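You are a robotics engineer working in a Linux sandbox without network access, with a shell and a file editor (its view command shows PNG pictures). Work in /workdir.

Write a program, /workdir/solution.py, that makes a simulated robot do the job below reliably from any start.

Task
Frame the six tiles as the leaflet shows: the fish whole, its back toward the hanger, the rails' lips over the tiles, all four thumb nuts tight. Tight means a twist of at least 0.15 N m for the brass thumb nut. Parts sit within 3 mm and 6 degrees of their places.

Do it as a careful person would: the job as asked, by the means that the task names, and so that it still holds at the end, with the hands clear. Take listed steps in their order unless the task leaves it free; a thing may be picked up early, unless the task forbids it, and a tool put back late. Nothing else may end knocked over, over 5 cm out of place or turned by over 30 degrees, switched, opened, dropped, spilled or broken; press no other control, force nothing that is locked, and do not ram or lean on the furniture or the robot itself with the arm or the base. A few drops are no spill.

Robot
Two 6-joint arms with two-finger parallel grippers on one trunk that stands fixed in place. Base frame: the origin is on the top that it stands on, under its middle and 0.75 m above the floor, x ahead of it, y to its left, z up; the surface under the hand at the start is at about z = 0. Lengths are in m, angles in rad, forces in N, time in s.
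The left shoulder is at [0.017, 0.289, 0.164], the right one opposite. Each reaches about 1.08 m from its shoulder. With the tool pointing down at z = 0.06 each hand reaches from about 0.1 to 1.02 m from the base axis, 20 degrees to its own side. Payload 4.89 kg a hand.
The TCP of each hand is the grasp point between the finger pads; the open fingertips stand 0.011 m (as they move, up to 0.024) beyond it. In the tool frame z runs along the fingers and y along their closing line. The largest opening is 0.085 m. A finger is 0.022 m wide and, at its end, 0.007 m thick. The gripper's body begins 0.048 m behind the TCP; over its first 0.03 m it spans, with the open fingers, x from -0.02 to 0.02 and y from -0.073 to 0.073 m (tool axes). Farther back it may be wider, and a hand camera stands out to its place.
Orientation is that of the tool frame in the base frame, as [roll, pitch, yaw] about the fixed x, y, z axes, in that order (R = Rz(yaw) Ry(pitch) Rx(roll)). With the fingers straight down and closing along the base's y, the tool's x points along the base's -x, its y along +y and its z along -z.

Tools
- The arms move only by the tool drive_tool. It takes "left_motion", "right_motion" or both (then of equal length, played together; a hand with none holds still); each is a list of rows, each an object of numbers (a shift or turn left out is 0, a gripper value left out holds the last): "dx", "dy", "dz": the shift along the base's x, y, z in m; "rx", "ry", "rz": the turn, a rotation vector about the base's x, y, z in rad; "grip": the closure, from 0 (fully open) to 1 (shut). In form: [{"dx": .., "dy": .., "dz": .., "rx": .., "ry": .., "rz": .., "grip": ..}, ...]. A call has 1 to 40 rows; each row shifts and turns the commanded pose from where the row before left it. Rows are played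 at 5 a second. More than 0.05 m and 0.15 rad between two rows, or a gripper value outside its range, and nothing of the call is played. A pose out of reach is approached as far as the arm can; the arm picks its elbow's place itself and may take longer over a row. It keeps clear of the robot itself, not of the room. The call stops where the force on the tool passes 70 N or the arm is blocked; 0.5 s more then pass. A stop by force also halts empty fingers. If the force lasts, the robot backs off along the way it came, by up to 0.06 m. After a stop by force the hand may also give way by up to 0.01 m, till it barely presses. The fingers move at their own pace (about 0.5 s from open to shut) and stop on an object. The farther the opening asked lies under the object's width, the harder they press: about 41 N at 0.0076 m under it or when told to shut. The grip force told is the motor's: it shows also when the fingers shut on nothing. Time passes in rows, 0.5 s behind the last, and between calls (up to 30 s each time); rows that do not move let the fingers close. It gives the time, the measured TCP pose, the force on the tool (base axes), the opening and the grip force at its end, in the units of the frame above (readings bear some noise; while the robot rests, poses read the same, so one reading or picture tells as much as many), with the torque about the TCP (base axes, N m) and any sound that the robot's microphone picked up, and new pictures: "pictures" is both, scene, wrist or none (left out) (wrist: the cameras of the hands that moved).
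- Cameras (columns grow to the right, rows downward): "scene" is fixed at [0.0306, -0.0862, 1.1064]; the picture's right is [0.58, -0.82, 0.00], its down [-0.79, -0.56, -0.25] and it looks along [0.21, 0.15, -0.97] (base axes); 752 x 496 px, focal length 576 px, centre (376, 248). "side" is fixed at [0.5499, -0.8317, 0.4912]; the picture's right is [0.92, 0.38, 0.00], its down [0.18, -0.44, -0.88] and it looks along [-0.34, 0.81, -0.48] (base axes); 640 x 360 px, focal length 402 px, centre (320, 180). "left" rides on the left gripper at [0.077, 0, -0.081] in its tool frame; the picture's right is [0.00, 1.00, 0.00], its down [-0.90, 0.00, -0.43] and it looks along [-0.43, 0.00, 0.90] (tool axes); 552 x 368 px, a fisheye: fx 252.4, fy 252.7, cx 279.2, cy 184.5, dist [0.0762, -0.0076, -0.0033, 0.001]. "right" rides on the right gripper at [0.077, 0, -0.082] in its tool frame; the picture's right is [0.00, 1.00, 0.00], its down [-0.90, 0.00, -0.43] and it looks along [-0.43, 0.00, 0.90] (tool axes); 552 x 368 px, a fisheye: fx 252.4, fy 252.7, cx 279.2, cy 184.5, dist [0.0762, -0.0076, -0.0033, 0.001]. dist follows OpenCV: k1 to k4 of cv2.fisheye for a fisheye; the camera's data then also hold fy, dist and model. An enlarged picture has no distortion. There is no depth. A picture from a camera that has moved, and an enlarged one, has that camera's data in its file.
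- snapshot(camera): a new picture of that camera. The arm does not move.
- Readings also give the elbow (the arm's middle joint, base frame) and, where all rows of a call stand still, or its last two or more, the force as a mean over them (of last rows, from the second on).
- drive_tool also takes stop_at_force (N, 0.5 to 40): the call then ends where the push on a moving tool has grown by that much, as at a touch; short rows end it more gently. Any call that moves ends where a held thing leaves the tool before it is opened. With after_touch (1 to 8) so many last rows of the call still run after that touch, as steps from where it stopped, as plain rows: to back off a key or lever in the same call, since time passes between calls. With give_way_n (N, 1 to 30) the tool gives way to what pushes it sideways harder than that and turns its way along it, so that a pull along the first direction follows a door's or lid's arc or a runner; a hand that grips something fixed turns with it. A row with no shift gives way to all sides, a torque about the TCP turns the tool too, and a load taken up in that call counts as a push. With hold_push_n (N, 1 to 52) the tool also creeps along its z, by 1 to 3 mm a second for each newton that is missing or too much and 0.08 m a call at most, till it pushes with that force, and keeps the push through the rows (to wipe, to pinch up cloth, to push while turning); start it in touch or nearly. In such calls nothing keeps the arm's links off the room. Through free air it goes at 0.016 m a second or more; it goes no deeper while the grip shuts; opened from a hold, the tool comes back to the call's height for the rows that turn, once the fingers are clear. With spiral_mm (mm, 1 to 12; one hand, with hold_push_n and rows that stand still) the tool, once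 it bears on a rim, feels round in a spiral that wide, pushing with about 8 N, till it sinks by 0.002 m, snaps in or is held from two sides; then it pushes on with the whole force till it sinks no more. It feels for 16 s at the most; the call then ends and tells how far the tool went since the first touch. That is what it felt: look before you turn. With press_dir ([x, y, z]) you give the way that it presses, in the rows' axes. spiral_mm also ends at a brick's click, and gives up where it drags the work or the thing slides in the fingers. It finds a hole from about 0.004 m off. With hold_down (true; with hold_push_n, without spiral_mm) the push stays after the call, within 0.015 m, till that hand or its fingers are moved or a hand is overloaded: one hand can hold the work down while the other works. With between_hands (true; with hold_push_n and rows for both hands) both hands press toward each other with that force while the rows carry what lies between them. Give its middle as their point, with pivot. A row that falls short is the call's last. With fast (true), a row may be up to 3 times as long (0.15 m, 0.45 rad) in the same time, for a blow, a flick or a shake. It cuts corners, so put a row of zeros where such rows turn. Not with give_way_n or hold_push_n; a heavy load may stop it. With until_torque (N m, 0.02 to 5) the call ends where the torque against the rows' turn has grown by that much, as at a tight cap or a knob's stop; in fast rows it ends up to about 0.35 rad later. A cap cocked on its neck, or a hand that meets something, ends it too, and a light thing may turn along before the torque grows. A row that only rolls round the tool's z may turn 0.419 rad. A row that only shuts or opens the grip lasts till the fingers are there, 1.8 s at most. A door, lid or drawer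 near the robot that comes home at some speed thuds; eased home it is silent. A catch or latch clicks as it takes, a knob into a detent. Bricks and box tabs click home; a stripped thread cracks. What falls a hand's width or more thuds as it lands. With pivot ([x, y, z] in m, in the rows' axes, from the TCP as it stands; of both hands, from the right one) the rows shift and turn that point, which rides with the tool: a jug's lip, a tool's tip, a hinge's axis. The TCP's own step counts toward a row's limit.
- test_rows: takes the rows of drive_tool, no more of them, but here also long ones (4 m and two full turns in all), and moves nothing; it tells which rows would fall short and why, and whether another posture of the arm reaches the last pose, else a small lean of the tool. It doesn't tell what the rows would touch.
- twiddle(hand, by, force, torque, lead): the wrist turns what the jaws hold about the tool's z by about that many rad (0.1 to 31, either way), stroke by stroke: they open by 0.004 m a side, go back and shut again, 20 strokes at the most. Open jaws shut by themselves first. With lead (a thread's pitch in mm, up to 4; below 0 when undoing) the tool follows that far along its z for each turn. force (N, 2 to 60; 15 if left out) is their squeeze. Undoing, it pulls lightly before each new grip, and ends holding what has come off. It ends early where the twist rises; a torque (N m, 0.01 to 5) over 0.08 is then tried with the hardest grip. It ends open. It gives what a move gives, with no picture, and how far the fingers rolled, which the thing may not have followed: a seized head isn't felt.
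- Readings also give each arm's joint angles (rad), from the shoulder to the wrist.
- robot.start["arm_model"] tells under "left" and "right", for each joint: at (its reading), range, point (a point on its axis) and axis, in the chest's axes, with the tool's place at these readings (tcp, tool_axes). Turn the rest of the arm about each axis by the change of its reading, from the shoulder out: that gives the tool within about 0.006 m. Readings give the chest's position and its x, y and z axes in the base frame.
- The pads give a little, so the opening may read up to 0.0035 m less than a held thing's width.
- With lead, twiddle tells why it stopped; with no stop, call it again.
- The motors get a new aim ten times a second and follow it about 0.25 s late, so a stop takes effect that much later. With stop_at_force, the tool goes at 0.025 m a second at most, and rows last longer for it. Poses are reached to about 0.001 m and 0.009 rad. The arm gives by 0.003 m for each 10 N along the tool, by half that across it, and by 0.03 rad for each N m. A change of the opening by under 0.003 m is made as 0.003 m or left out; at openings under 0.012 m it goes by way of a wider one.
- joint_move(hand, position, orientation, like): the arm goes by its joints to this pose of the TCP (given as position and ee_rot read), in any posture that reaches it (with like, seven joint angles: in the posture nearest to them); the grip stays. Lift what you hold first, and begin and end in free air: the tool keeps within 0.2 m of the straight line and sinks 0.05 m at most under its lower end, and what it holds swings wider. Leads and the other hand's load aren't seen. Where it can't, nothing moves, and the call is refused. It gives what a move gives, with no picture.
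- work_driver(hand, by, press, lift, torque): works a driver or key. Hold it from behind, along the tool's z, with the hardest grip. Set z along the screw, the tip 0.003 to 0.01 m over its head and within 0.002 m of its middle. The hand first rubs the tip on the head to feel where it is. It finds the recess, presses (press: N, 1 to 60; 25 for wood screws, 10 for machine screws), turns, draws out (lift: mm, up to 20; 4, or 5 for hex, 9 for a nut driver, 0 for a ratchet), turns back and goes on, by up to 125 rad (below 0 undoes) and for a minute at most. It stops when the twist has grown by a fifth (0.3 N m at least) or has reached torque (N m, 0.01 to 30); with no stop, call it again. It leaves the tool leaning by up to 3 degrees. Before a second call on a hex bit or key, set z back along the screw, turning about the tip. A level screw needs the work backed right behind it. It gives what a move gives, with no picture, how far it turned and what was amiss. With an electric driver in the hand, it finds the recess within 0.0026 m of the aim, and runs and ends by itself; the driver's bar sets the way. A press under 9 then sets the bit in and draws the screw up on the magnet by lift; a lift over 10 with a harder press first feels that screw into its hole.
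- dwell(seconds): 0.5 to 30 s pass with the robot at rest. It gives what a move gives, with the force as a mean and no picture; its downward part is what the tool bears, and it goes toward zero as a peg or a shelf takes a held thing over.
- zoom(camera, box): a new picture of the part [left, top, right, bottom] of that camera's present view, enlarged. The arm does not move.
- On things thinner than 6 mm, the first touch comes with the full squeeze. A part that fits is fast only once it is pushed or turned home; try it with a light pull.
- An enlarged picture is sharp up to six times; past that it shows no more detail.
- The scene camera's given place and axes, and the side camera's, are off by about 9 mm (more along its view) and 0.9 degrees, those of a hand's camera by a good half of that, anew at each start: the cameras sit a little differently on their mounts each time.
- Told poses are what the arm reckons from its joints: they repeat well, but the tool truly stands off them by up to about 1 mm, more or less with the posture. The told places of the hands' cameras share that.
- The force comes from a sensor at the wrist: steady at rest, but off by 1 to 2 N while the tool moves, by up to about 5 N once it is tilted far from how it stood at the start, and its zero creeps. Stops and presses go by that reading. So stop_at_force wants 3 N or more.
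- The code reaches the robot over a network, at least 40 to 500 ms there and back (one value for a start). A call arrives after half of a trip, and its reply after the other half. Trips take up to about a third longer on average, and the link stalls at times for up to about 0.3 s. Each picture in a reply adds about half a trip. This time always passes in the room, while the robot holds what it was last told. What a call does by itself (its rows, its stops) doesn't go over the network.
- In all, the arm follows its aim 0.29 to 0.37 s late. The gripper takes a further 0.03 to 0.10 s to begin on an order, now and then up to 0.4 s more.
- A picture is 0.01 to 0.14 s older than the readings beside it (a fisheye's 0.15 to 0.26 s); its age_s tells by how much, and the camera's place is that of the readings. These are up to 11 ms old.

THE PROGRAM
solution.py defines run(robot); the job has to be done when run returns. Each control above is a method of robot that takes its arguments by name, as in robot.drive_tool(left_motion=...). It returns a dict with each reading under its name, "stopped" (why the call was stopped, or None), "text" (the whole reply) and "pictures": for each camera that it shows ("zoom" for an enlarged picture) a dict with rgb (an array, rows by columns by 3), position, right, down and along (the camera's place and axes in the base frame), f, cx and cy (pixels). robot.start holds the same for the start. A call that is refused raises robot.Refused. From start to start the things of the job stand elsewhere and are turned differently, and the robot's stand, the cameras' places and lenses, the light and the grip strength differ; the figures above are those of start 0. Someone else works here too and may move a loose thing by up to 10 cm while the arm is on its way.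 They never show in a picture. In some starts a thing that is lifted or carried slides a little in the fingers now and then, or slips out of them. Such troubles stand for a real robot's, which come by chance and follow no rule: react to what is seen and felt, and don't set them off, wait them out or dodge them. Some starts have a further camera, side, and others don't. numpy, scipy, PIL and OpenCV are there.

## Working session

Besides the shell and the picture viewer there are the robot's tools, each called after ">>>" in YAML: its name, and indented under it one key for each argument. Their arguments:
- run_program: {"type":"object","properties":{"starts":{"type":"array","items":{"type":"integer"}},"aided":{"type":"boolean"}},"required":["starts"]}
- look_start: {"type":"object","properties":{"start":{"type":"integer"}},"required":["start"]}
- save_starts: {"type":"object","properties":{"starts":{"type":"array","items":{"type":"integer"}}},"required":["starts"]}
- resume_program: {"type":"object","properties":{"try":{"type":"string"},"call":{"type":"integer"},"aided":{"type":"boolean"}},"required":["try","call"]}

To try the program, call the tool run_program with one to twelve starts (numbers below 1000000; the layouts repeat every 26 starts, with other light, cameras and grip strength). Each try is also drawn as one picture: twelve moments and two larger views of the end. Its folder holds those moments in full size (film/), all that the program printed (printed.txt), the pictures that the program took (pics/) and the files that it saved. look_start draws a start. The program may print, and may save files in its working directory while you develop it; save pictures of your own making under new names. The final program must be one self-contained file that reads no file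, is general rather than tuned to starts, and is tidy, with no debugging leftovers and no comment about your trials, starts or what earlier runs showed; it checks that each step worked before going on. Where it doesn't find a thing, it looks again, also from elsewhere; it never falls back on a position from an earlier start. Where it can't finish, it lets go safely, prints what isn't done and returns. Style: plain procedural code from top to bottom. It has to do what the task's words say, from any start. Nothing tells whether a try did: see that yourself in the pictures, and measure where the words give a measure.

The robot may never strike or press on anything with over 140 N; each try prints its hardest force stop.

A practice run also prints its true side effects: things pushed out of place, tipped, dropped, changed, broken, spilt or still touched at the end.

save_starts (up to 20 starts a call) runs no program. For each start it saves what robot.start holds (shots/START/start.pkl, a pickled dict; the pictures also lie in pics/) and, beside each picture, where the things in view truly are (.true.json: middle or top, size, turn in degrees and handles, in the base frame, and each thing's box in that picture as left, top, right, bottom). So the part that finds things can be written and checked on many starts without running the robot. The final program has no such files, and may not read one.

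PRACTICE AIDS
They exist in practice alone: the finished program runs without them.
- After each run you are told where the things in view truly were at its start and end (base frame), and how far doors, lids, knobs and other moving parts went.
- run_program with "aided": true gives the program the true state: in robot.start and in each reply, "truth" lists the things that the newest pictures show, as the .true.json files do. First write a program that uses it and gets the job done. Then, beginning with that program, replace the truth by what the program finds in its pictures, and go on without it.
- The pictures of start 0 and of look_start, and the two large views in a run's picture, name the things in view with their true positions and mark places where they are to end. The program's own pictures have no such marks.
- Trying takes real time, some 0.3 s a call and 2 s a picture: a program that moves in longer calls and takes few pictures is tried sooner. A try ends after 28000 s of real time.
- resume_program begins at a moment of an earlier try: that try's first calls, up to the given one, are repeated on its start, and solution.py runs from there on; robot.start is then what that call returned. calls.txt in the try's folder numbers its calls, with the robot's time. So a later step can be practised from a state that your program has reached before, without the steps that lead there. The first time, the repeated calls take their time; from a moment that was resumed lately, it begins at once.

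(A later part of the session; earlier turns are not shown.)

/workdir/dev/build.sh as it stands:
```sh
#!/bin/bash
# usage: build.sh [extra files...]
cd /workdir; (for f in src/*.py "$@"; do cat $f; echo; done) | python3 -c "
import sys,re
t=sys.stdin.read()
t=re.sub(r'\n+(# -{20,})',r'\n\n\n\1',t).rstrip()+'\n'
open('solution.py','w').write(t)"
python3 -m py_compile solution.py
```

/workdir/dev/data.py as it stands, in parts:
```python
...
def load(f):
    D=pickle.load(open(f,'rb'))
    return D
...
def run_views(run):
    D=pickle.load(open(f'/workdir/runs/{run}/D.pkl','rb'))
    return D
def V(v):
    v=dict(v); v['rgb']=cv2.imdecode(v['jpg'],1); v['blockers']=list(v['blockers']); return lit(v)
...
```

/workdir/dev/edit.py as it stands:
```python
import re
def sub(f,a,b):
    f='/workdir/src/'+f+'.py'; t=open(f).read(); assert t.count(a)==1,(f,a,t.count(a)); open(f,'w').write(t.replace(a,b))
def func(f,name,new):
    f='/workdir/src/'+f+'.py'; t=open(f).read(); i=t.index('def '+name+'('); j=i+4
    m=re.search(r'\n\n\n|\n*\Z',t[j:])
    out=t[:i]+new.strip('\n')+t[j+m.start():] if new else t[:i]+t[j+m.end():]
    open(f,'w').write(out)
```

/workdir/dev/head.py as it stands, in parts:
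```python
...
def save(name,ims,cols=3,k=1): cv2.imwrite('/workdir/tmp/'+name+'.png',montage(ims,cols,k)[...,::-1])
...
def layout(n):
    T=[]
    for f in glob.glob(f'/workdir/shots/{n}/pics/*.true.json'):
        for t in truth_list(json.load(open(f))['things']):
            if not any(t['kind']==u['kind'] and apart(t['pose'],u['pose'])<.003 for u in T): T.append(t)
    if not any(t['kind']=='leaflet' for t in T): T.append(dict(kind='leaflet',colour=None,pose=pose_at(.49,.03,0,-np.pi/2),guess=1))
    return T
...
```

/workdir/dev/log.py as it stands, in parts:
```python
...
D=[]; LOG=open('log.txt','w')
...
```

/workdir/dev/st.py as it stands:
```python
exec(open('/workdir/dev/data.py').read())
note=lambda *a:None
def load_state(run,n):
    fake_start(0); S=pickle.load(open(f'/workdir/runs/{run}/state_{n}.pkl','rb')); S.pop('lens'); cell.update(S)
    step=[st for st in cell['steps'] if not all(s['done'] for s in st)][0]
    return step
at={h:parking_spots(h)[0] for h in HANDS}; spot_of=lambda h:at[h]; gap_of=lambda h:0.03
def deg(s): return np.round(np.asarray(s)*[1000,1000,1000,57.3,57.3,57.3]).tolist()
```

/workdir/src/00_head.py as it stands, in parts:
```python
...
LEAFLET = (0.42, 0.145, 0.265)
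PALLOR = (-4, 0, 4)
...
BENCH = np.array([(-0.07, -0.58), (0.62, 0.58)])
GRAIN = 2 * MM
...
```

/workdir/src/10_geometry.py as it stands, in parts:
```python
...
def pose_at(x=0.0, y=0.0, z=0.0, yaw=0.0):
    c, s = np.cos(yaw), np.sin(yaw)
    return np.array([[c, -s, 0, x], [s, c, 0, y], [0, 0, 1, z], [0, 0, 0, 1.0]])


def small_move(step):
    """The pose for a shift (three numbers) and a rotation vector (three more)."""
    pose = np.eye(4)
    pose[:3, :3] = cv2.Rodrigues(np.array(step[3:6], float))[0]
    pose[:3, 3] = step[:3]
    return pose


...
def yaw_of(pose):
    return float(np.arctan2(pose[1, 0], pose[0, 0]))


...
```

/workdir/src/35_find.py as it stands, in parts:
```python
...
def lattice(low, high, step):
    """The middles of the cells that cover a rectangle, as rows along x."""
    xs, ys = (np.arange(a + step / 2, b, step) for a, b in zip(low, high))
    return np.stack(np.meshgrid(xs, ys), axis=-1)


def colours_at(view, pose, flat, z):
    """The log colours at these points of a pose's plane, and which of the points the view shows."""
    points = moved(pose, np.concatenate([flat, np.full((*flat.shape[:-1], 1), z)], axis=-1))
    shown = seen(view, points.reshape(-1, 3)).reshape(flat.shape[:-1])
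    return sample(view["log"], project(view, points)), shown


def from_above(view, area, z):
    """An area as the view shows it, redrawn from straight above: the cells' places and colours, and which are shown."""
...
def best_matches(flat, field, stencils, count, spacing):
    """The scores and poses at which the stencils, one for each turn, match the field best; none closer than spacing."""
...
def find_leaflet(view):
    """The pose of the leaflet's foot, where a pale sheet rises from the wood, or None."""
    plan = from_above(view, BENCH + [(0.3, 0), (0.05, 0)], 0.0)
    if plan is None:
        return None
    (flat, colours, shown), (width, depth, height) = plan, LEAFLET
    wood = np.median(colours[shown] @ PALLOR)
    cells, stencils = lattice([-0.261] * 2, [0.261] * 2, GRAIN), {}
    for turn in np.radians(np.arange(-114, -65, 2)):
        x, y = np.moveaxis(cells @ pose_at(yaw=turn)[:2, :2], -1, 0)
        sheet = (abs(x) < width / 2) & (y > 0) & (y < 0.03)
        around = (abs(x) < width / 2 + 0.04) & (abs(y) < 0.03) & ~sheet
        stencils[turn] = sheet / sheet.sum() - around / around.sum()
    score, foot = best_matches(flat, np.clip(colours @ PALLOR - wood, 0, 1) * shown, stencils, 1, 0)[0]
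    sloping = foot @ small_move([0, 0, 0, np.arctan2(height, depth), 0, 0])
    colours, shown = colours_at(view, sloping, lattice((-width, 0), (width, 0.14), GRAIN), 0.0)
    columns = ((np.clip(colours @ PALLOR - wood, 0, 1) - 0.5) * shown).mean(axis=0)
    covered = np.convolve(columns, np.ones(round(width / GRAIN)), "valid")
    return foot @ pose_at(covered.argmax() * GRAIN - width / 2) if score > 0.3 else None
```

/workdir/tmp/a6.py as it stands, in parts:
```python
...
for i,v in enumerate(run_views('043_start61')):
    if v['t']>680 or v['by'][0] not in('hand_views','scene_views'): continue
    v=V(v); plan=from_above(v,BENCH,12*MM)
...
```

```bash
cd /workdir; ls runs/043_start71/pics | grep png | tr '\n' ' '; python3 - <<'E'
from PIL import Image
import glob
fs=['runs/043_start71/pics/'+f for f in ['594_zoom.png','593_left.png','592_zoom.png','591_zoom.png']]
for f in fs: print(f, Image.open(f).size)
E
```

```text
000_left.png 000_right.png 000_scene.png 000_side.png 007_scene.png 011_zoom.png 015_zoom.png 018_zoom.png 022_zoom.png 026_zoom.png 029_zoom.png 033_zoom.png 037_zoom.png 040_zoom.png 045_zoom.png 049_zoom.png 053_zoom.png 057_zoom.png 060_zoom.png 064_zoom.png 068_zoom.png 071_zoom.png 075_zoom.png 079_right.png 083_right.png 087_right.png 091_right.png 095_right.png 099_left.png 104_zoom.png 114_zoom.png 115_zoom.png 119_zoom.png 120_zoom.png 128_zoom.png 132_zoom.png 142_zoom.png 143_zoom.png 146_zoom.png 147_zoom.png 155_zoom.png 160_zoom.png 171_zoom.png 172_zoom.png 176_zoom.png 177_zoom.png 183_zoom.png 194_zoom.png 199_zoom.png 213_zoom.png 222_zoom.png 223_zoom.png 226_zoom.png 227_zoom.png 235_zoom.png 238_zoom.png 248_zoom.png 249_zoom.png 252_zoom.png 253_zoom.png 259_zoom.png 269_zoom.png 272_zoom.png 281_zoom.png 282_zoom.png 285_zoom.png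 286_zoom.png 292_zoom.png 302_zoom.png 308_zoom.png 318_zoom.png 319_zoom.png 328_zoom.png 331_zoom.png 348_zoom.png 356_zoom.png 357_zoom.png 358_left.png 368_zoom.png 371_zoom.png 380_zoom.png 381_zoom.png 391_zoom.png 392_zoom.png 393_left.png 402_zoom.png 403_zoom.png 404_left.png 414_zoom.png 415_left.png 418_zoom.png 426_zoom.png 427_zoom.png 428_left.png 438_zoom.png 439_left.png 442_zoom.png 450_zoom.png 451_zoom.png 452_zoom.png 520_zoom.png 523_zoom.png 533_zoom.png 534_zoom.png 535_zoom.png 580_zoom.png 583_zoom.png 591_zoom.png 592_zoom.png 593_left.png 594_zoom.png 653_zoom.png 654_left.png 657_zoom.png 671_zoom.png 679_zoom.png 680_zoom.png 681_zoom.png 736_zoom.png runs/043_start71/pics/594_zoom.png (552, 552)
runs/043_start71/pics/593_left.png (552, 368)
runs/043_start71/pics/592_zoom.png (552, 552)
runs/043_start71/pics/591_zoom.png (552, 552)
```

```bash
cd /workdir; python3 - <<'E'
from PIL import Image
fs=['runs/043_start71/pics/'+f for f in ['381_zoom.png','414_zoom.png','415_left.png','580_zoom.png','736_zoom.png','438_zoom.png']]
W=Image.new('RGB',(552*3,552*2))
for i,f in enumerate(fs): W.paste(Image.open(f).convert('RGB'),(552*(i%3),552*(i//3)))
W.save('tmp/m71.png')
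E
```

```text
(no output)
```

View /workdir/tmp/m71.png

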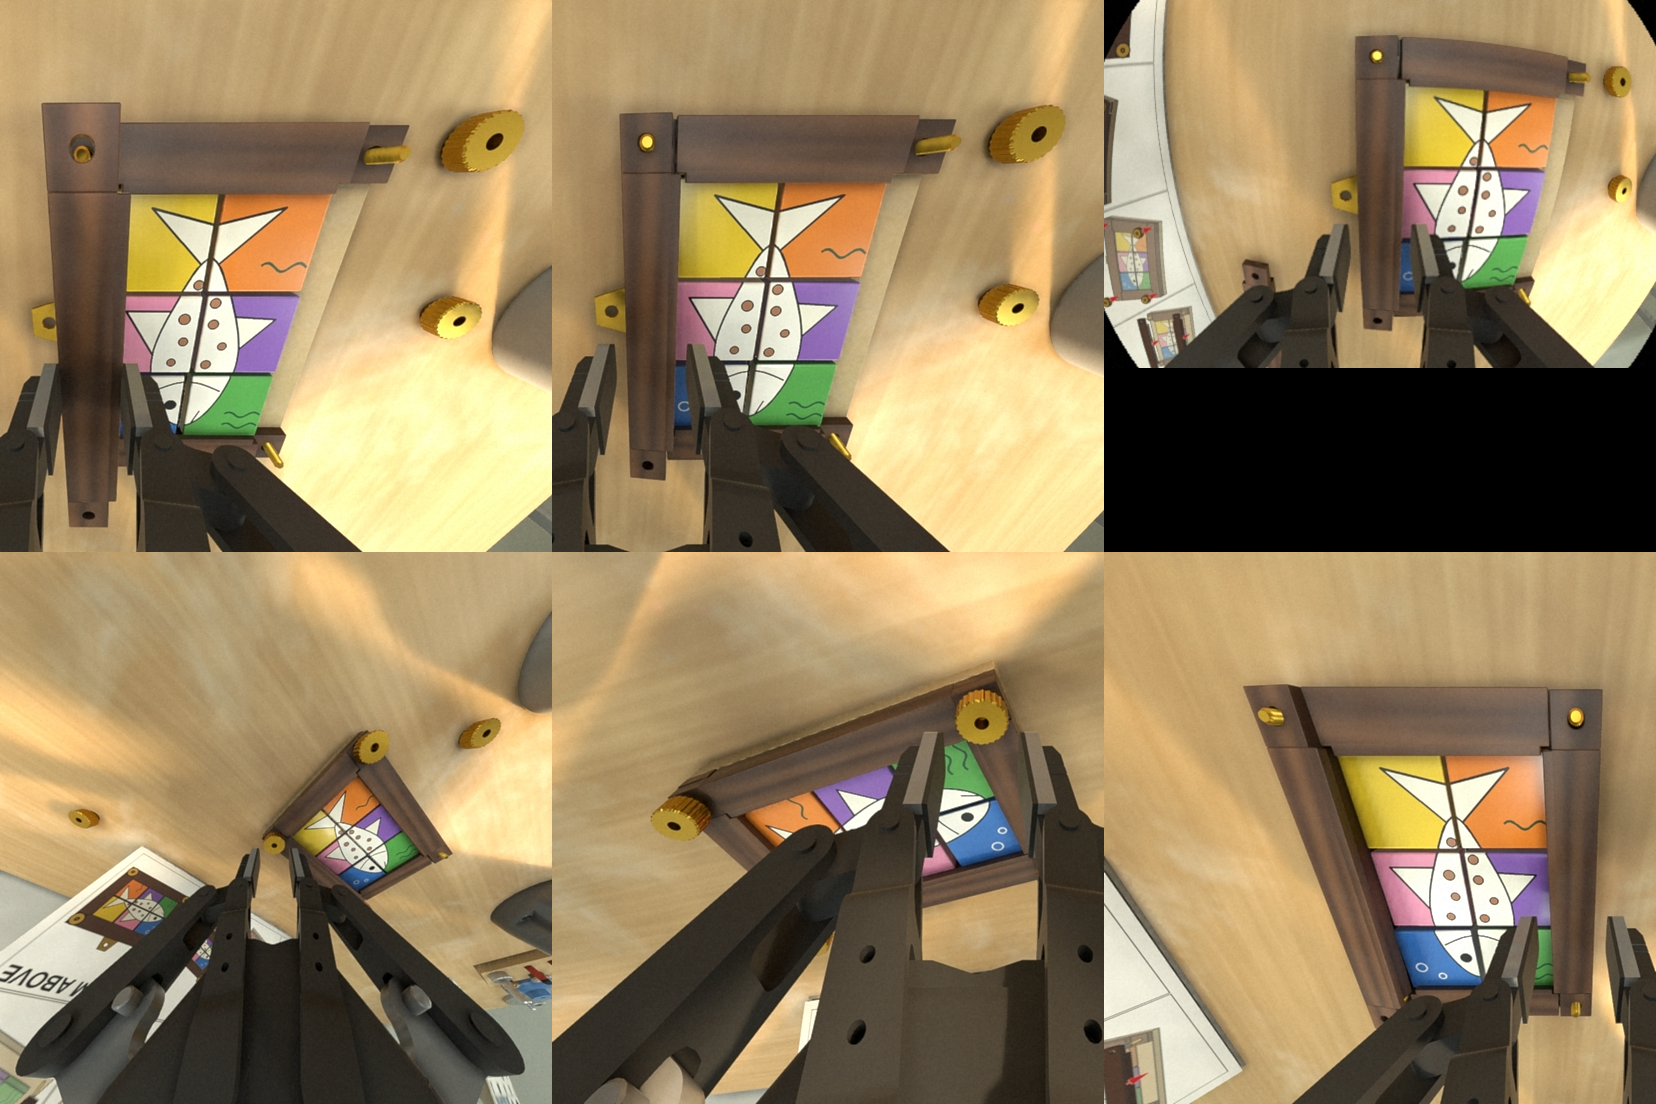

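```bash
cd /workdir; ls -t tmp | head -20; cat dev/data.py; cat dev/log.py dev/rec.py dev/truth.py; grep -n "leaflet" src/*.py | grep -v "^src/55\|^src/35"
```

```text
m71.png
a8.py
old_find.py
e6.py
a.png
a7.py
a6.py
final_v1.py
e5.py
e4.py
e3.py
src_before_tidy
e2.py
a5.py
touch.py
state.py
e1.py
a4.py
a1.png
a1.py
exec(open('/workdir/dev/head.py').read())
FILES=[f for f in sorted(glob.glob('/workdir/runs/010_start*/D.pkl')+glob.glob('/workdir/runs/016_start*/D.pkl')) if '010_start4' not in f]
def load(f):
    D=pickle.load(open(f,'rb'))
    return D
def lit(v):
    v['log']=np.log(v['rgb'].astype(np.float32)+25); return v
def name(f): return f.split('/')[-2]
def run_views(run):
    D=pickle.load(open(f'/workdir/runs/{run}/D.pkl','rb'))
    return D
def V(v):
    v=dict(v); v['rgb']=cv2.imdecode(v['jpg'],1); v['blockers']=list(v['blockers']); return lit(v)
def state(v):
    cell['steps']=leaflet_steps(); cell['board']=v['board']
    for st in cell['steps']:
        for s in st: s['filled']=s['name'] in v['filled']
def drop_sets(runs=None):
    out=[]
    for f in sorted(glob.glob('/workdir/runs/*/D.pkl')):
        run=name(f)
        if run<'024' or (runs and not any(run.startswith(r) for r in runs)): continue
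        last=None
        for v in pickle.load(open(f,'rb')):
            if 'drop' in v:
                if last is None or not np.array_equal(last,v['place']): out.append((run,[]))
                out[-1][1].append(v); last=v['place']
    return out
def true_of(v):
    kind,col=v['drop']; key={'tile':f'{col} picture tile','nut':'brass thumb nut'}.get(kind) or kind.replace(' ',' frame ')
    T=[t for t in v['truth'] if t['name']==key]
    return min(T,key=lambda t:np.linalg.norm(t['centre'][:2]-v['place'][:2,3])) if T else None
import pickle,time
D=[]; LOG=open('log.txt','w')
def fmt(a):
    if isinstance(a,np.ndarray) and a.shape==(4,4): return str(np.round(a[:3,3]*1000,1).tolist()+np.round(np.degrees(Rotation.from_matrix(a[:3,:3]).as_rotvec()),1).tolist())
    if isinstance(a,np.ndarray): return str(np.round(a,3).tolist())
    if isinstance(a,float): return '%.3g'%a
    return str(a)
def note(*a): print('%4.0f'%cell['reading']['clock'],*map(fmt,a),file=LOG,flush=True)
_look=look
def look(camera,points=None,load=None):
    v=_look(camera,points,load)
    import inspect
    D.append({**{k:x for k,x in v.items() if k not in('log','rgb','blockers')},'blockers':list(v['blockers']),'jpg':cv2.imencode('.png',v['rgb'])[1],'camera':camera,'t':cell['reading']['clock'],'by':[f.function for f in inspect.stack(0)[1:4]],'board':cell['board'],'filled':[s['name'] for st in cell['steps'] for s in st if s['filled']],'truth':TRUTH[0]})
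    return v
TRUTH=[None]
_call=call
def call(name,**a):
    r=_call(name,**a)
    if 'truth' in r: TRUTH[0]=r['truth']
    s=r.get('stopped')
    if s and 'grew by' not in s and 'as much as was asked' not in s: note('STOP',s[:150])
    if 'sound' in r.get('text','').lower(): note('SOUND',[x for x in r['text'].split('\n') if 'sound' in x.lower()])
    return r
_run=run
def run(robot):
    try: _run(robot)
    except SystemExit: print('gave up')
    finally: pickle.dump(D,open('D.pkl','wb'))

NCALL=[0]
_call2=call
def call(name,**a):
    NCALL[0]+=1
    return _call2(name,**a)
def dump_state():
    S={k:v for k,v in cell.items() if k not in('robot','reading')}
    S['lens']={k:{**{a:b for a,b in v.items() if a not in('log','rgb')},'size':v['rgb'].shape} for k,v in cell['lens'].items()}
    pickle.dump(S,open('state_%d.pkl'%NCALL[0],'wb'))
_work_on=work_on
def work_on(slots):
    dump_state(); note('STATE',NCALL[0],slots[0]['name'],'real %d'%(time.time()-T0))
    if cell['searches']>=1 or time.time()-T0>3600: note('GIVE UP'); raise SystemExit
    return _work_on(slots)
T0=time.time()
def truth_list(T):
    out=[]
    for t in T:
        p=pose_at(t['centre'][0],t['centre'][1],0,np.radians(t['yaw'])); n=t['name']
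        if 'backboard' in n: out.append(dict(kind='board',colour=None,pose=p@pose_at(0,-.011)))
        elif 'tile picture leaflet' in n: out.append(dict(kind='leaflet',colour=None,pose=p@pose_at(0,-.0965)))
        elif 'picture tile' in n: out.append(dict(kind='tile',colour=n.split()[0],pose=p))
        elif 'frame rail' in n: out.append(dict(kind=n.split()[0]+' rail',colour=None,pose=p@pose_at(0,-.002)))
        elif 'thumb nut' in n: out.append(dict(kind='nut',colour=None,pose=p))
    return out
src/00_head.py:92:# The leaflet's picture, in mm from its middle with the tiles pushed together, and its colours.
src/40_motion.py:155:                leaflet=None, moving=False, failures=[], steps=leaflet_steps(), mislaid=None, mishap=False,
src/50_plan.py:115:def from_leaflet(balls):
src/50_plan.py:116:    """The least gap to the leaflet's stand, a wedge under the sloping sheet, and to the wall behind it."""
src/50_plan.py:117:    if cell["leaflet"] is None:
src/50_plan.py:120:    x, y, z = moved(inv(cell["leaflet"]), balls[:, :3]).T
src/50_plan.py:125:    wall = cell["leaflet"][0, 3] + WALL_BEHIND_LEAFLET - balls[:, 0]
src/50_plan.py:144:                     from_leaflet(arm), from_other_arm(hand, arm, idle), from_outskirts(wrist_end),
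src/60_survey.py:34:            behind_leaflet = from_leaflet(chain(pose[:3, 3], eye, 0, 40)) < 0
src/60_survey.py:35:            if behind_leaflet or hidden(moved(pose, [(0, 0, 12 * MM)]), eye, fitted())[0]:
src/70_choose.py:11:def leaflet_steps():
src/70_choose.py:12:    """The slots in the leaflet's order, in groups whose order within is free."""
src/70_choose.py:81:            if min((balls[:, 2] - balls[:, 3]).min(), from_things(balls, others), from_leaflet(balls)) > 2 * MM:
src/70_choose.py:162:        if from_things(balls, things(but=part)) > 0 and from_leaflet(balls) > 0.015:
src/80_handle.py:164:        free = sum(min(from_things(ball, others), from_leaflet(ball), 5 * MM) for ball in rim)
```

```bash
cd /workdir; cat tmp/a8.py; cat dev/head.py; sed -n '/^def from_leaflet/,/^def from_outskirts/p' src/50_plan.py;  sed -n '/^def find_parts/,/^def alike/p' src/60_survey.py
```

```text
import os; os.environ['OMP_NUM_THREADS']='1'
exec(open('/workdir/dev/st.py').read())
new=find_leaflet
t=open('/workdir/tmp/old_find.py').read(); exec(t[t.index('def find_leaflet'):]); old=find_leaflet
for d in sorted(glob.glob('/workdir/runs/0[34]*_start*')):
    fs=glob.glob(d+'/state_*.pkl')
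    if not fs or not os.path.exists(d+'/D.pkl'): continue
    S=pickle.load(open(fs[0],'rb')); n=int(d.split('start')[-1])
    t=[t for t in layout(n%26) if t['kind']=='leaflet' and 'guess' not in t]
    vs=[v for v in run_views(d.split('/')[-1])[:4] if v['camera']=='scene' and v['t']<40]
    for v in vs:
        v=V(v); v['pose']=v['pose']@S['correction']['scene']
        a,b=old(v),new(v)
        ref=t[0]['pose'] if t else a
        f=lambda p: None if p is None else (np.round((inv(ref)@p)[:2,3]*1000).tolist(),float(round(np.degrees(yaw_of(inv(ref)@p)),1)))
        print(d.split('/')[-1],n%26,bool(t),f(a),f(b),flush=True)
import glob,pickle,sys
for f in sorted(glob.glob('/workdir/src/*.py')): exec(compile(open(f).read(),f,'exec'))
sys.path.insert(0,'/workdir/dev')
from tile import tile as montage
def ortho(view,pose,z,x0,x1,y0,y1,res):
    xs=np.arange(x0,x1,res)+res/2; ys=np.arange(y1,y0,-res)-res/2
    X,Y=np.meshgrid(xs,ys); P=np.stack([X,Y,0*X+z],-1)
    return sample(view['rgb'],project(view,moved(pose,P)))
def overlay(view,shape,pose,k=1,img=None,col=(255,0,0)):
    im=cv2.resize(view['rgb'],None,fx=k,fy=k,interpolation=cv2.INTER_CUBIC) if img is None else img
    p,d,r=edge_samples(view,shape,pose)
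    for u in project(view,moved(pose,p)): cv2.circle(im,tuple(int(a) for a in np.round(((u+.5)*k-.5)*16)),10,col,-1,cv2.LINE_AA,4)
    return im
def save(name,ims,cols=3,k=1): cv2.imwrite('/workdir/tmp/'+name+'.png',montage(ims,cols,k)[...,::-1])
import json,time
exec(open('/workdir/dev/truth.py').read())
def layout(n):
    T=[]
    for f in glob.glob(f'/workdir/shots/{n}/pics/*.true.json'):
        for t in truth_list(json.load(open(f))['things']):
            if not any(t['kind']==u['kind'] and apart(t['pose'],u['pose'])<.003 for u in T): T.append(t)
    if not any(t['kind']=='leaflet' for t in T): T.append(dict(kind='leaflet',colour=None,pose=pose_at(.49,.03,0,-np.pi/2),guess=1))
    return T
def fake_start(n):
    class R: start=pickle.load(open(f'/workdir/shots/{n}/start.pkl','rb'))
    begin(R); return R
def from_leaflet(balls):
    """The least gap to the leaflet's stand, a wedge under the sloping sheet, and to the wall behind it."""
    if cell["leaflet"] is None:
        return 1.0
    balls = balls.reshape(-1, 4)
    x, y, z = moved(inv(cell["leaflet"]), balls[:, :3]).T
    width, depth, height = LEAFLET
    beyond = np.stack([np.abs(x) - width / 2, (z * depth - y * height) / np.hypot(depth, height)])
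    beyond[1] = np.maximum(beyond[1], z - height)
    wedge = np.linalg.norm(np.maximum(beyond, 0), axis=0) + np.minimum(beyond.max(axis=0), 0)
    wall = cell["leaflet"][0, 3] + WALL_BEHIND_LEAFLET - balls[:, 0]
    return float((np.minimum(wedge, wall) - balls[:, 3]).min())


def from_outskirts(balls):
def find_parts(view, kinds):
    """The parts of these kinds that a view shows lying on the bench."""
    plan = from_above(view, BENCH, 12 * MM)
    if plan is None:
        return []
    field, eye, found = edge_field(*plan[1:]), view["pose"][:3, 3], []
    for kind in kinds:
        least_score, least_likeness = CERTAINTY[kind]
        for score, pose in best_matches(plan[0], field, outline_stencils(kind), 8, 0.02):
            taken = solids(found) + [(cell["board"], SHAPES["board"])]
            if score < least_score or from_things(footprint(kind, pose, -6 * MM), taken) < 0:
                continue
            behind_leaflet = from_leaflet(chain(pose[:3, 3], eye, 0, 40)) < 0
            if behind_leaflet or hidden(moved(pose, [(0, 0, 12 * MM)]), eye, fitted())[0]:
                continue
            likeness, colour, pose = read_part(view, kind, pose)
            if likeness > least_likeness:
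                found.append({"kind": kind, "colour": colour, "pose": levelled(pose, 0),
                              "range": np.linalg.norm(pose[:3, 3] - eye)})
    return found


def alike(a, b):
```

```bash
cd /workdir; nproc; cat > tmp/a9.py <<'E'
import os; os.environ['OMP_NUM_THREADS']='1'
exec(open('/workdir/dev/st.py').read())
import inspect
src=open('/workdir/src/35_find.py').read(); src=src[src.index('def find_leaflet'):]
src=src.replace("return foot @ pose_at(covered.argmax() * GRAIN - width / 2) if score > 0.3 else None","return foot @ pose_at(covered.argmax() * GRAIN - width / 2), score, covered.max()/(width/GRAIN)")
exec(src)
def job(d):
    out=[]
    fs=glob.glob(d+'/state_*.pkl')
    if not fs or not os.path.exists(d+'/D.pkl'): return out
    S=pickle.load(open(fs[0],'rb')); n=int(d.split('start')[-1])
    t=[t for t in layout(n%26) if t['kind']=='leaflet']
    vs=[v for v in run_views(d.split('/')[-1]) if v['camera']=='scene' and v['by'][0]=='scene_views']
    for v in vs[:6]:
        v=V(v)
        if v['t']<60: v['pose']=v['pose']@S['correction']['scene']
        p,s,c=find_leaflet(v)
        out.append((d.split('/')[-1],n%26,round(v['t']),'guess' in t[0],np.round(p[:2,3]*1000).tolist(),np.round((inv(t[0]['pose'])@p)[:2,3]*1000).tolist(),float(round(np.degrees(yaw_of(inv(t[0]['pose'])@p)),1)),round(float(s),2),round(float(c),2)))
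    return out
from multiprocessing import Pool
with Pool(4) as P:
    for o in P.map(job,sorted(glob.glob('/workdir/runs/0[34]*_start*'))):
        for r in o: print(*r)
E
python3 tmp/a9.py > tmp/a9.txt; wc -l tmp/a9.txt; sort -k10 -n tmp/a9.txt | head -30; echo; sort -k11 -n tmp/a9.txt | head -12;  awk '{print $5}' tmp/a9.txt | tr -d '[,' | sort -n | uniq -c | tr '\n' ' '
```

```text
2
62 tmp/a9.txt
042_start57 5 9 False [524.0, -94.0] [-2.0, -1.0] -1.0 0.63 0.26
040_start40 14 10 False [522.0, -38.0] [2.0, -2.0] 1.0 0.69 0.28
040_start42 16 10 False [512.0, 68.0] [-1.0, -3.0] -1.0 0.69 0.3
036_start30 4 11 True [476.0, -10.0] [40.0, -14.0] 2.0 0.71 0.31
040_start48 22 9 False [530.0, -54.0] [3.0, 2.0] 1.0 0.71 0.3
042_start58 6 9 False [520.0, -16.0] [1.0, 2.0] 1.0 0.72 0.3
040_start47 21 9 False [524.0, -32.0] [2.0, 2.0] 0.0 0.74 0.32
040_start50 24 8 False [481.0, 46.0] [-8.0, -7.0] -0.0 0.74 0.32
042_start50 24 8 False [481.0, 46.0] [-8.0, -7.0] -0.0 0.74 0.32
042_start59 7 8 False [456.0, -26.0] [0.0, -3.0] -1.0 0.75 0.27
043_start68 16 9 False [514.0, 66.0] [1.0, -1.0] 1.0 0.75 0.33
042_start55 3 9 False [518.0, 22.0] [-4.0, -2.0] -1.0 0.76 0.31
040_start44 18 10 False [478.0, -22.0] [1.0, 2.0] 1.0 0.77 0.35
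043_start67 15 10 False [538.0, -32.0] [3.0, 6.0] 1.0 0.77 0.33
036_start34 8 1382 False [528.0, -126.0] [-8.0, -0.0] 0.0 0.78 0.32
036_start34 8 1396 False [528.0, -128.0] [-6.0, -0.0] 0.0 0.78 0.32
042_start60 8 18 False [226.0, -444.0] [310.0, -302.0] 0.0 0.78 0.34
043_start61 9 216 False [537.0, -24.0] [-3.0, 3.0] -1.0 0.78 0.31
043_start61 9 232 False [537.0, -24.0] [-3.0, 3.0] -1.0 0.78 0.3
043_start61 9 247 False [537.0, -24.0] [-3.0, 3.0] -1.0 0.78 0.3
043_start61 9 9 False [537.0, -24.0] [-3.0, 3.0] -1.0 0.78 0.31
036_start34 8 1368 False [528.0, -126.0] [-8.0, -0.0] 0.0 0.79 0.32
036_start34 8 8 False [528.0, -126.0] [-8.0, -0.0] 0.0 0.79 0.32
043_start61 9 225 False [539.0, -24.0] [-3.0, 5.0] -1.0 0.79 0.29
043_start61 9 241 False [539.0, -24.0] [-3.0, 5.0] -1.0 0.79 0.3
036_start27 1 9 False [534.0, 90.0] [-2.0, 3.0] -1.0 0.8 0.35
040_start27 1 9 False [534.0, 90.0] [-2.0, 3.0] -1.0 0.8 0.35
040_start41 15 9 False [532.0, -28.0] [-1.0, 0.0] -1.0 0.8 0.31
042_start53 1 9 False [534.0, 92.0] [-4.0, 3.0] -1.0 0.8 0.32
042_start56 4 8 True [480.0, -2.0] [32.0, -10.0] 0.0 0.8 0.33

042_start57 5 9 False [524.0, -94.0] [-2.0, -1.0] -1.0 0.63 0.26
042_start59 7 8 False [456.0, -26.0] [0.0, -3.0] -1.0 0.75 0.27
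040_start40 14 10 False [522.0, -38.0] [2.0, -2.0] 1.0 0.69 0.28
043_start61 9 225 False [539.0, -24.0] [-3.0, 5.0] -1.0 0.79 0.29
040_start42 16 10 False [512.0, 68.0] [-1.0, -3.0] -1.0 0.69 0.3
040_start48 22 9 False [530.0, -54.0] [3.0, 2.0] 1.0 0.71 0.3
042_start58 6 9 False [520.0, -16.0] [1.0, 2.0] 1.0 0.72 0.3
043_start61 9 232 False [537.0, -24.0] [-3.0, 3.0] -1.0 0.78 0.3
043_start61 9 241 False [539.0, -24.0] [-3.0, 5.0] -1.0 0.79 0.3
043_start61 9 247 False [537.0, -24.0] [-3.0, 3.0] -1.0 0.78 0.3
036_start30 4 11 True [476.0, -10.0] [40.0, -14.0] 2.0 0.71 0.31
040_start41 15 9 False [532.0, -28.0] [-1.0, 0.0] -1.0 0.8 0.31
      3 226.0       1 456.0       1 468.0       1 470.0       6 474.0       1 476.0       2 478.0       2 480.0       2 481.0       1 502.0       2 512.0       1 514.0       4 516.0       2 518.0       4 520.0       3 522.0       4 524.0       3 526.0       5 528.0       1 530.0       1 532.0       4 534.0       1 536.0       4 537.0       1 538.0       2 539.0 
```

```bash
cd /workdir; grep "226" tmp/a9.txt; python3 - <<'E'
exec(open('/workdir/dev/edit.py').read())
func('35_find.py','find_leaflet','''def find_leaflet(view):
    """The pose of the leaflet's foot, where a pale sheet rises from the wood at the bench's far side, or None."""
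    plan = from_above(view, BENCH + [(0.42, 0), (0.05, 0)], 0.0)
    if plan is None:
        return None
    (flat, colours, shown), (width, depth, height) = plan, LEAFLET
    wood = np.median(colours[shown] @ PALLOR)

    def paleness(colours, shown):
        return (np.clip(colours @ PALLOR - wood, 0, 1) - 0.5) * shown

    cells, stencils = lattice([-0.261] * 2, [0.261] * 2, GRAIN), {}
    for turn in np.radians(np.arange(-114, -65, 2)):
        x, y = np.moveaxis(cells @ pose_at(yaw=turn)[:2, :2], -1, 0)
        sheet = (abs(x) < width / 2) & (y > 0) & (y < 0.03)
        around = (abs(x) < width / 2 + 0.04) & (abs(y) < 0.03) & ~sheet
        stencils[turn] = sheet / sheet.sum() - around / around.sum()
    score, foot = best_matches(flat, paleness(colours, shown), stencils, 1, 0)[0]
    sloping = foot @ small_move([0, 0, 0, np.arctan2(height, depth), 0, 0])
    columns = paleness(*colours_at(view, sloping, lattice((-width, 0), (width, 0.14), GRAIN), 0.0)).mean(axis=0)
    covered = np.convolve(columns, np.ones(round(width / GRAIN)), "valid")
    return foot @ pose_at(covered.argmax() * GRAIN - width / 2) if score > 0.3 else None
''')
E
python3 tmp/a9.py > tmp/a9b.txt; sort -k10 -n tmp/a9b.txt | head -30;  awk '{print $5}' tmp/a9b.txt | tr -d '[,' | sort -n | uniq -c | tr '\n' ' '
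```

```text
036_start34 8 1376 False [226.0, -318.0] [184.0, -302.0] 0.0 0.92 0.39
036_start34 8 1390 False [226.0, -334.0] [200.0, -302.0] 0.0 0.93 0.43
042_start60 8 18 False [226.0, -444.0] [310.0, -302.0] 0.0 0.78 0.34
042_start57 5 9 False [524.0, -94.0] [-2.0, -1.0] -1.0 0.63 0.26
040_start40 14 10 False [522.0, -38.0] [2.0, -2.0] 1.0 0.69 0.28
040_start42 16 10 False [512.0, 68.0] [-1.0, -3.0] -1.0 0.69 0.3
036_start30 4 11 True [476.0, -10.0] [40.0, -14.0] 2.0 0.71 0.31
040_start48 22 9 False [530.0, -54.0] [3.0, 2.0] 1.0 0.71 0.3
042_start58 6 9 False [520.0, -16.0] [1.0, 2.0] 1.0 0.72 0.3
040_start47 21 9 False [524.0, -32.0] [2.0, 2.0] 0.0 0.74 0.32
040_start50 24 8 False [481.0, 46.0] [-8.0, -7.0] -0.0 0.74 0.32
042_start50 24 8 False [481.0, 46.0] [-8.0, -7.0] -0.0 0.74 0.32
042_start59 7 8 False [456.0, -26.0] [0.0, -3.0] -1.0 0.75 0.27
043_start68 16 9 False [514.0, 66.0] [1.0, -1.0] 1.0 0.75 0.33
042_start55 3 9 False [518.0, 22.0] [-4.0, -2.0] -1.0 0.76 0.31
040_start44 18 10 False [478.0, -22.0] [1.0, 2.0] 1.0 0.77 0.35
043_start67 15 10 False [538.0, -32.0] [3.0, 6.0] 1.0 0.77 0.33
036_start34 8 1382 False [528.0, -126.0] [-8.0, -0.0] 0.0 0.78 0.32
036_start34 8 1396 False [528.0, -128.0] [-6.0, -0.0] 0.0 0.78 0.32
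042_start60 8 18 False [226.0, -444.0] [310.0, -302.0] 0.0 0.78 0.34
043_start61 9 216 False [537.0, -24.0] [-3.0, 3.0] -1.0 0.78 0.31
043_start61 9 232 False [537.0, -24.0] [-3.0, 3.0] -1.0 0.78 0.3
043_start61 9 247 False [537.0, -24.0] [-3.0, 3.0] -1.0 0.78 0.3
043_start61 9 9 False [537.0, -24.0] [-3.0, 3.0] -1.0 0.78 0.31
036_start34 8 1368 False [528.0, -126.0] [-8.0, -0.0] 0.0 0.79 0.32
036_start34 8 8 False [528.0, -126.0] [-8.0, -0.0] 0.0 0.79 0.32
043_start61 9 225 False [539.0, -24.0] [-3.0, 5.0] -1.0 0.79 0.29
043_start61 9 241 False [539.0, -24.0] [-3.0, 5.0] -1.0 0.79 0.3
036_start27 1 9 False [534.0, 90.0] [-2.0, 3.0] -1.0 0.8 0.35
040_start27 1 9 False [534.0, 90.0] [-2.0, 3.0] -1.0 0.8 0.35
040_start41 15 9 False [532.0, -28.0] [-1.0, 0.0] -1.0 0.8 0.31
042_start53 1 9 False [534.0, 92.0] [-4.0, 3.0] -1.0 0.8 0.32
042_start56 4 8 True [480.0, -2.0] [32.0, -10.0] 0.0 0.8 0.33
      3 226.0       1 456.0       1 468.0       1 470.0       6 474.0       1 476.0       2 478.0       2 480.0       2 481.0       1 502.0       2 512.0       1 514.0       4 516.0       2 518.0       4 520.0       3 522.0       4 524.0       3 526.0       5 528.0       1 530.0       1 532.0       4 534.0       1 536.0       4 537.0       1 538.0       2 539.0 Traceback (most recent call last):
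  File "<stdin>", line 2, in <module>
  File "<string>", line 5, in func
FileNotFoundError: [Errno 2] No such file or directory: '/workdir/src/35_find.py.py'
```

```bash
cd /workdir; cat dev/edit.py; python3 - <<'E'
exec(open('/workdir/dev/edit.py').read())
func('35_find','find_leaflet','''def find_leaflet(view):
    """The pose of the leaflet's foot, where a pale sheet rises from the wood at the bench's far side, or None."""
    plan = from_above(view, BENCH + [(0.42, 0), (0.05, 0)], 0.0)
    if plan is None:
        return None
    (flat, colours, shown), (width, depth, height) = plan, LEAFLET
    wood = np.median(colours[shown] @ PALLOR)

    def paleness(colours, shown):
        return (np.clip(colours @ PALLOR - wood, 0, 1) - 0.5) * shown

    cells, stencils = lattice([-0.261] * 2, [0.261] * 2, GRAIN), {}
    for turn in np.radians(np.arange(-114, -65, 2)):
        x, y = np.moveaxis(cells @ pose_at(yaw=turn)[:2, :2], -1, 0)
        sheet = (abs(x) < width / 2) & (y > 0) & (y < 0.03)
        around = (abs(x) < width / 2 + 0.04) & (abs(y) < 0.03) & ~sheet
        stencils[turn] = sheet / sheet.sum() - around / around.sum()
    score, foot = best_matches(flat, paleness(colours, shown), stencils, 1, 0)[0]
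    sloping = foot @ small_move([0, 0, 0, np.arctan2(height, depth), 0, 0])
    columns = paleness(*colours_at(view, sloping, lattice((-width, 0), (width, 0.14), GRAIN), 0.0)).mean(axis=0)
    covered = np.convolve(columns, np.ones(round(width / GRAIN)), "valid")
    return foot @ pose_at(covered.argmax() * GRAIN - width / 2) if score > 0.3 else None
''')
E
python3 tmp/a9.py > tmp/a9b.txt; sort -k10 -n tmp/a9b.txt | head -30;  awk '{print $5}' tmp/a9b.txt | tr -d '[,' | sort -n | uniq -c | tr '\n' ' '
```

```text
import re
def sub(f,a,b):
    f='/workdir/src/'+f+'.py'; t=open(f).read(); assert t.count(a)==1,(f,a,t.count(a)); open(f,'w').write(t.replace(a,b))
def func(f,name,new):
    f='/workdir/src/'+f+'.py'; t=open(f).read(); i=t.index('def '+name+'('); j=i+4
    m=re.search(r'\n\n\n|\n*\Z',t[j:])
    out=t[:i]+new.strip('\n')+t[j+m.start():] if new else t[:i]+t[j+m.end():]
    open(f,'w').write(out)
042_start57 5 9 False [524.0, -94.0] [-2.0, -1.0] -1.0 0.61 0.27
042_start60 8 18 False [526.0, -234.0] [100.0, -2.0] 0.0 0.67 0.41
040_start40 14 10 False [522.0, -38.0] [2.0, -2.0] 1.0 0.69 0.29
040_start42 16 10 False [512.0, 68.0] [-1.0, -3.0] -1.0 0.69 0.3
036_start30 4 11 True [476.0, -10.0] [40.0, -14.0] 2.0 0.71 0.31
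040_start48 22 9 False [530.0, -54.0] [3.0, 2.0] 1.0 0.71 0.31
042_start58 6 9 False [520.0, -16.0] [1.0, 2.0] 1.0 0.71 0.3
040_start47 21 9 False [524.0, -32.0] [2.0, 2.0] 0.0 0.73 0.33
040_start50 24 8 False [481.0, 46.0] [-8.0, -7.0] -0.0 0.74 0.32
042_start50 24 8 False [481.0, 46.0] [-8.0, -7.0] -0.0 0.74 0.32
042_start59 7 8 False [456.0, -26.0] [0.0, -3.0] -1.0 0.74 0.28
043_start68 16 9 False [514.0, 66.0] [1.0, -1.0] 1.0 0.74 0.33
036_start34 8 1390 False [528.0, -128.0] [-6.0, -0.0] 0.0 0.75 0.32
042_start55 3 9 False [518.0, 22.0] [-4.0, -2.0] -1.0 0.75 0.32
043_start67 15 10 False [538.0, -32.0] [3.0, 6.0] 1.0 0.76 0.34
036_start34 8 1376 False [528.0, -128.0] [-6.0, -0.0] 0.0 0.77 0.33
036_start34 8 1382 False [528.0, -126.0] [-8.0, -0.0] 0.0 0.77 0.33
040_start44 18 10 False [478.0, -22.0] [1.0, 2.0] 1.0 0.77 0.35
043_start61 9 9 False [537.0, -24.0] [-3.0, 3.0] -1.0 0.77 0.31
036_start34 8 1396 False [528.0, -128.0] [-6.0, -0.0] 0.0 0.78 0.32
040_start41 15 9 False [532.0, -28.0] [-1.0, 0.0] -1.0 0.78 0.32
042_start53 1 9 False [534.0, 92.0] [-4.0, 3.0] -1.0 0.78 0.33
043_start61 9 216 False [537.0, -24.0] [-3.0, 3.0] -1.0 0.78 0.32
043_start61 9 225 False [537.0, -24.0] [-3.0, 3.0] -1.0 0.78 0.3
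043_start61 9 232 False [537.0, -24.0] [-3.0, 3.0] -1.0 0.78 0.31
043_start61 9 241 False [537.0, -24.0] [-3.0, 3.0] -1.0 0.78 0.3
043_start61 9 247 False [537.0, -24.0] [-3.0, 3.0] -1.0 0.78 0.31
036_start27 1 9 False [534.0, 90.0] [-2.0, 3.0] -1.0 0.79 0.36
036_start34 8 1368 False [528.0, -126.0] [-8.0, -0.0] 0.0 0.79 0.32
040_start27 1 9 False [534.0, 90.0] [-2.0, 3.0] -1.0 0.79 0.36
      1 456.0       1 468.0       1 470.0       6 474.0       1 476.0       2 478.0       2 480.0       2 481.0       1 502.0       2 512.0       2 514.0       3 516.0       3 518.0       4 520.0       2 522.0       4 524.0       4 526.0       7 528.0       1 530.0       1 532.0       4 534.0       1 536.0       6 537.0       1 538.0 
```

```bash
cd /workdir; python3 - <<'E'
exec(open('/workdir/dev/edit.py').read())
sub('35_find','if score > 0.3 else None','if score > 0.45 else None')
E
sed -i "s/cell\['searches'\]>=1 or /cell['searches']>=2 or /" dev/rec.py; dev/build.sh dev/truth.py dev/log.py dev/rec.py; df -h /workdir | tail -1
```

```text
/dev/vda        252G   11G   71G  13% /
```

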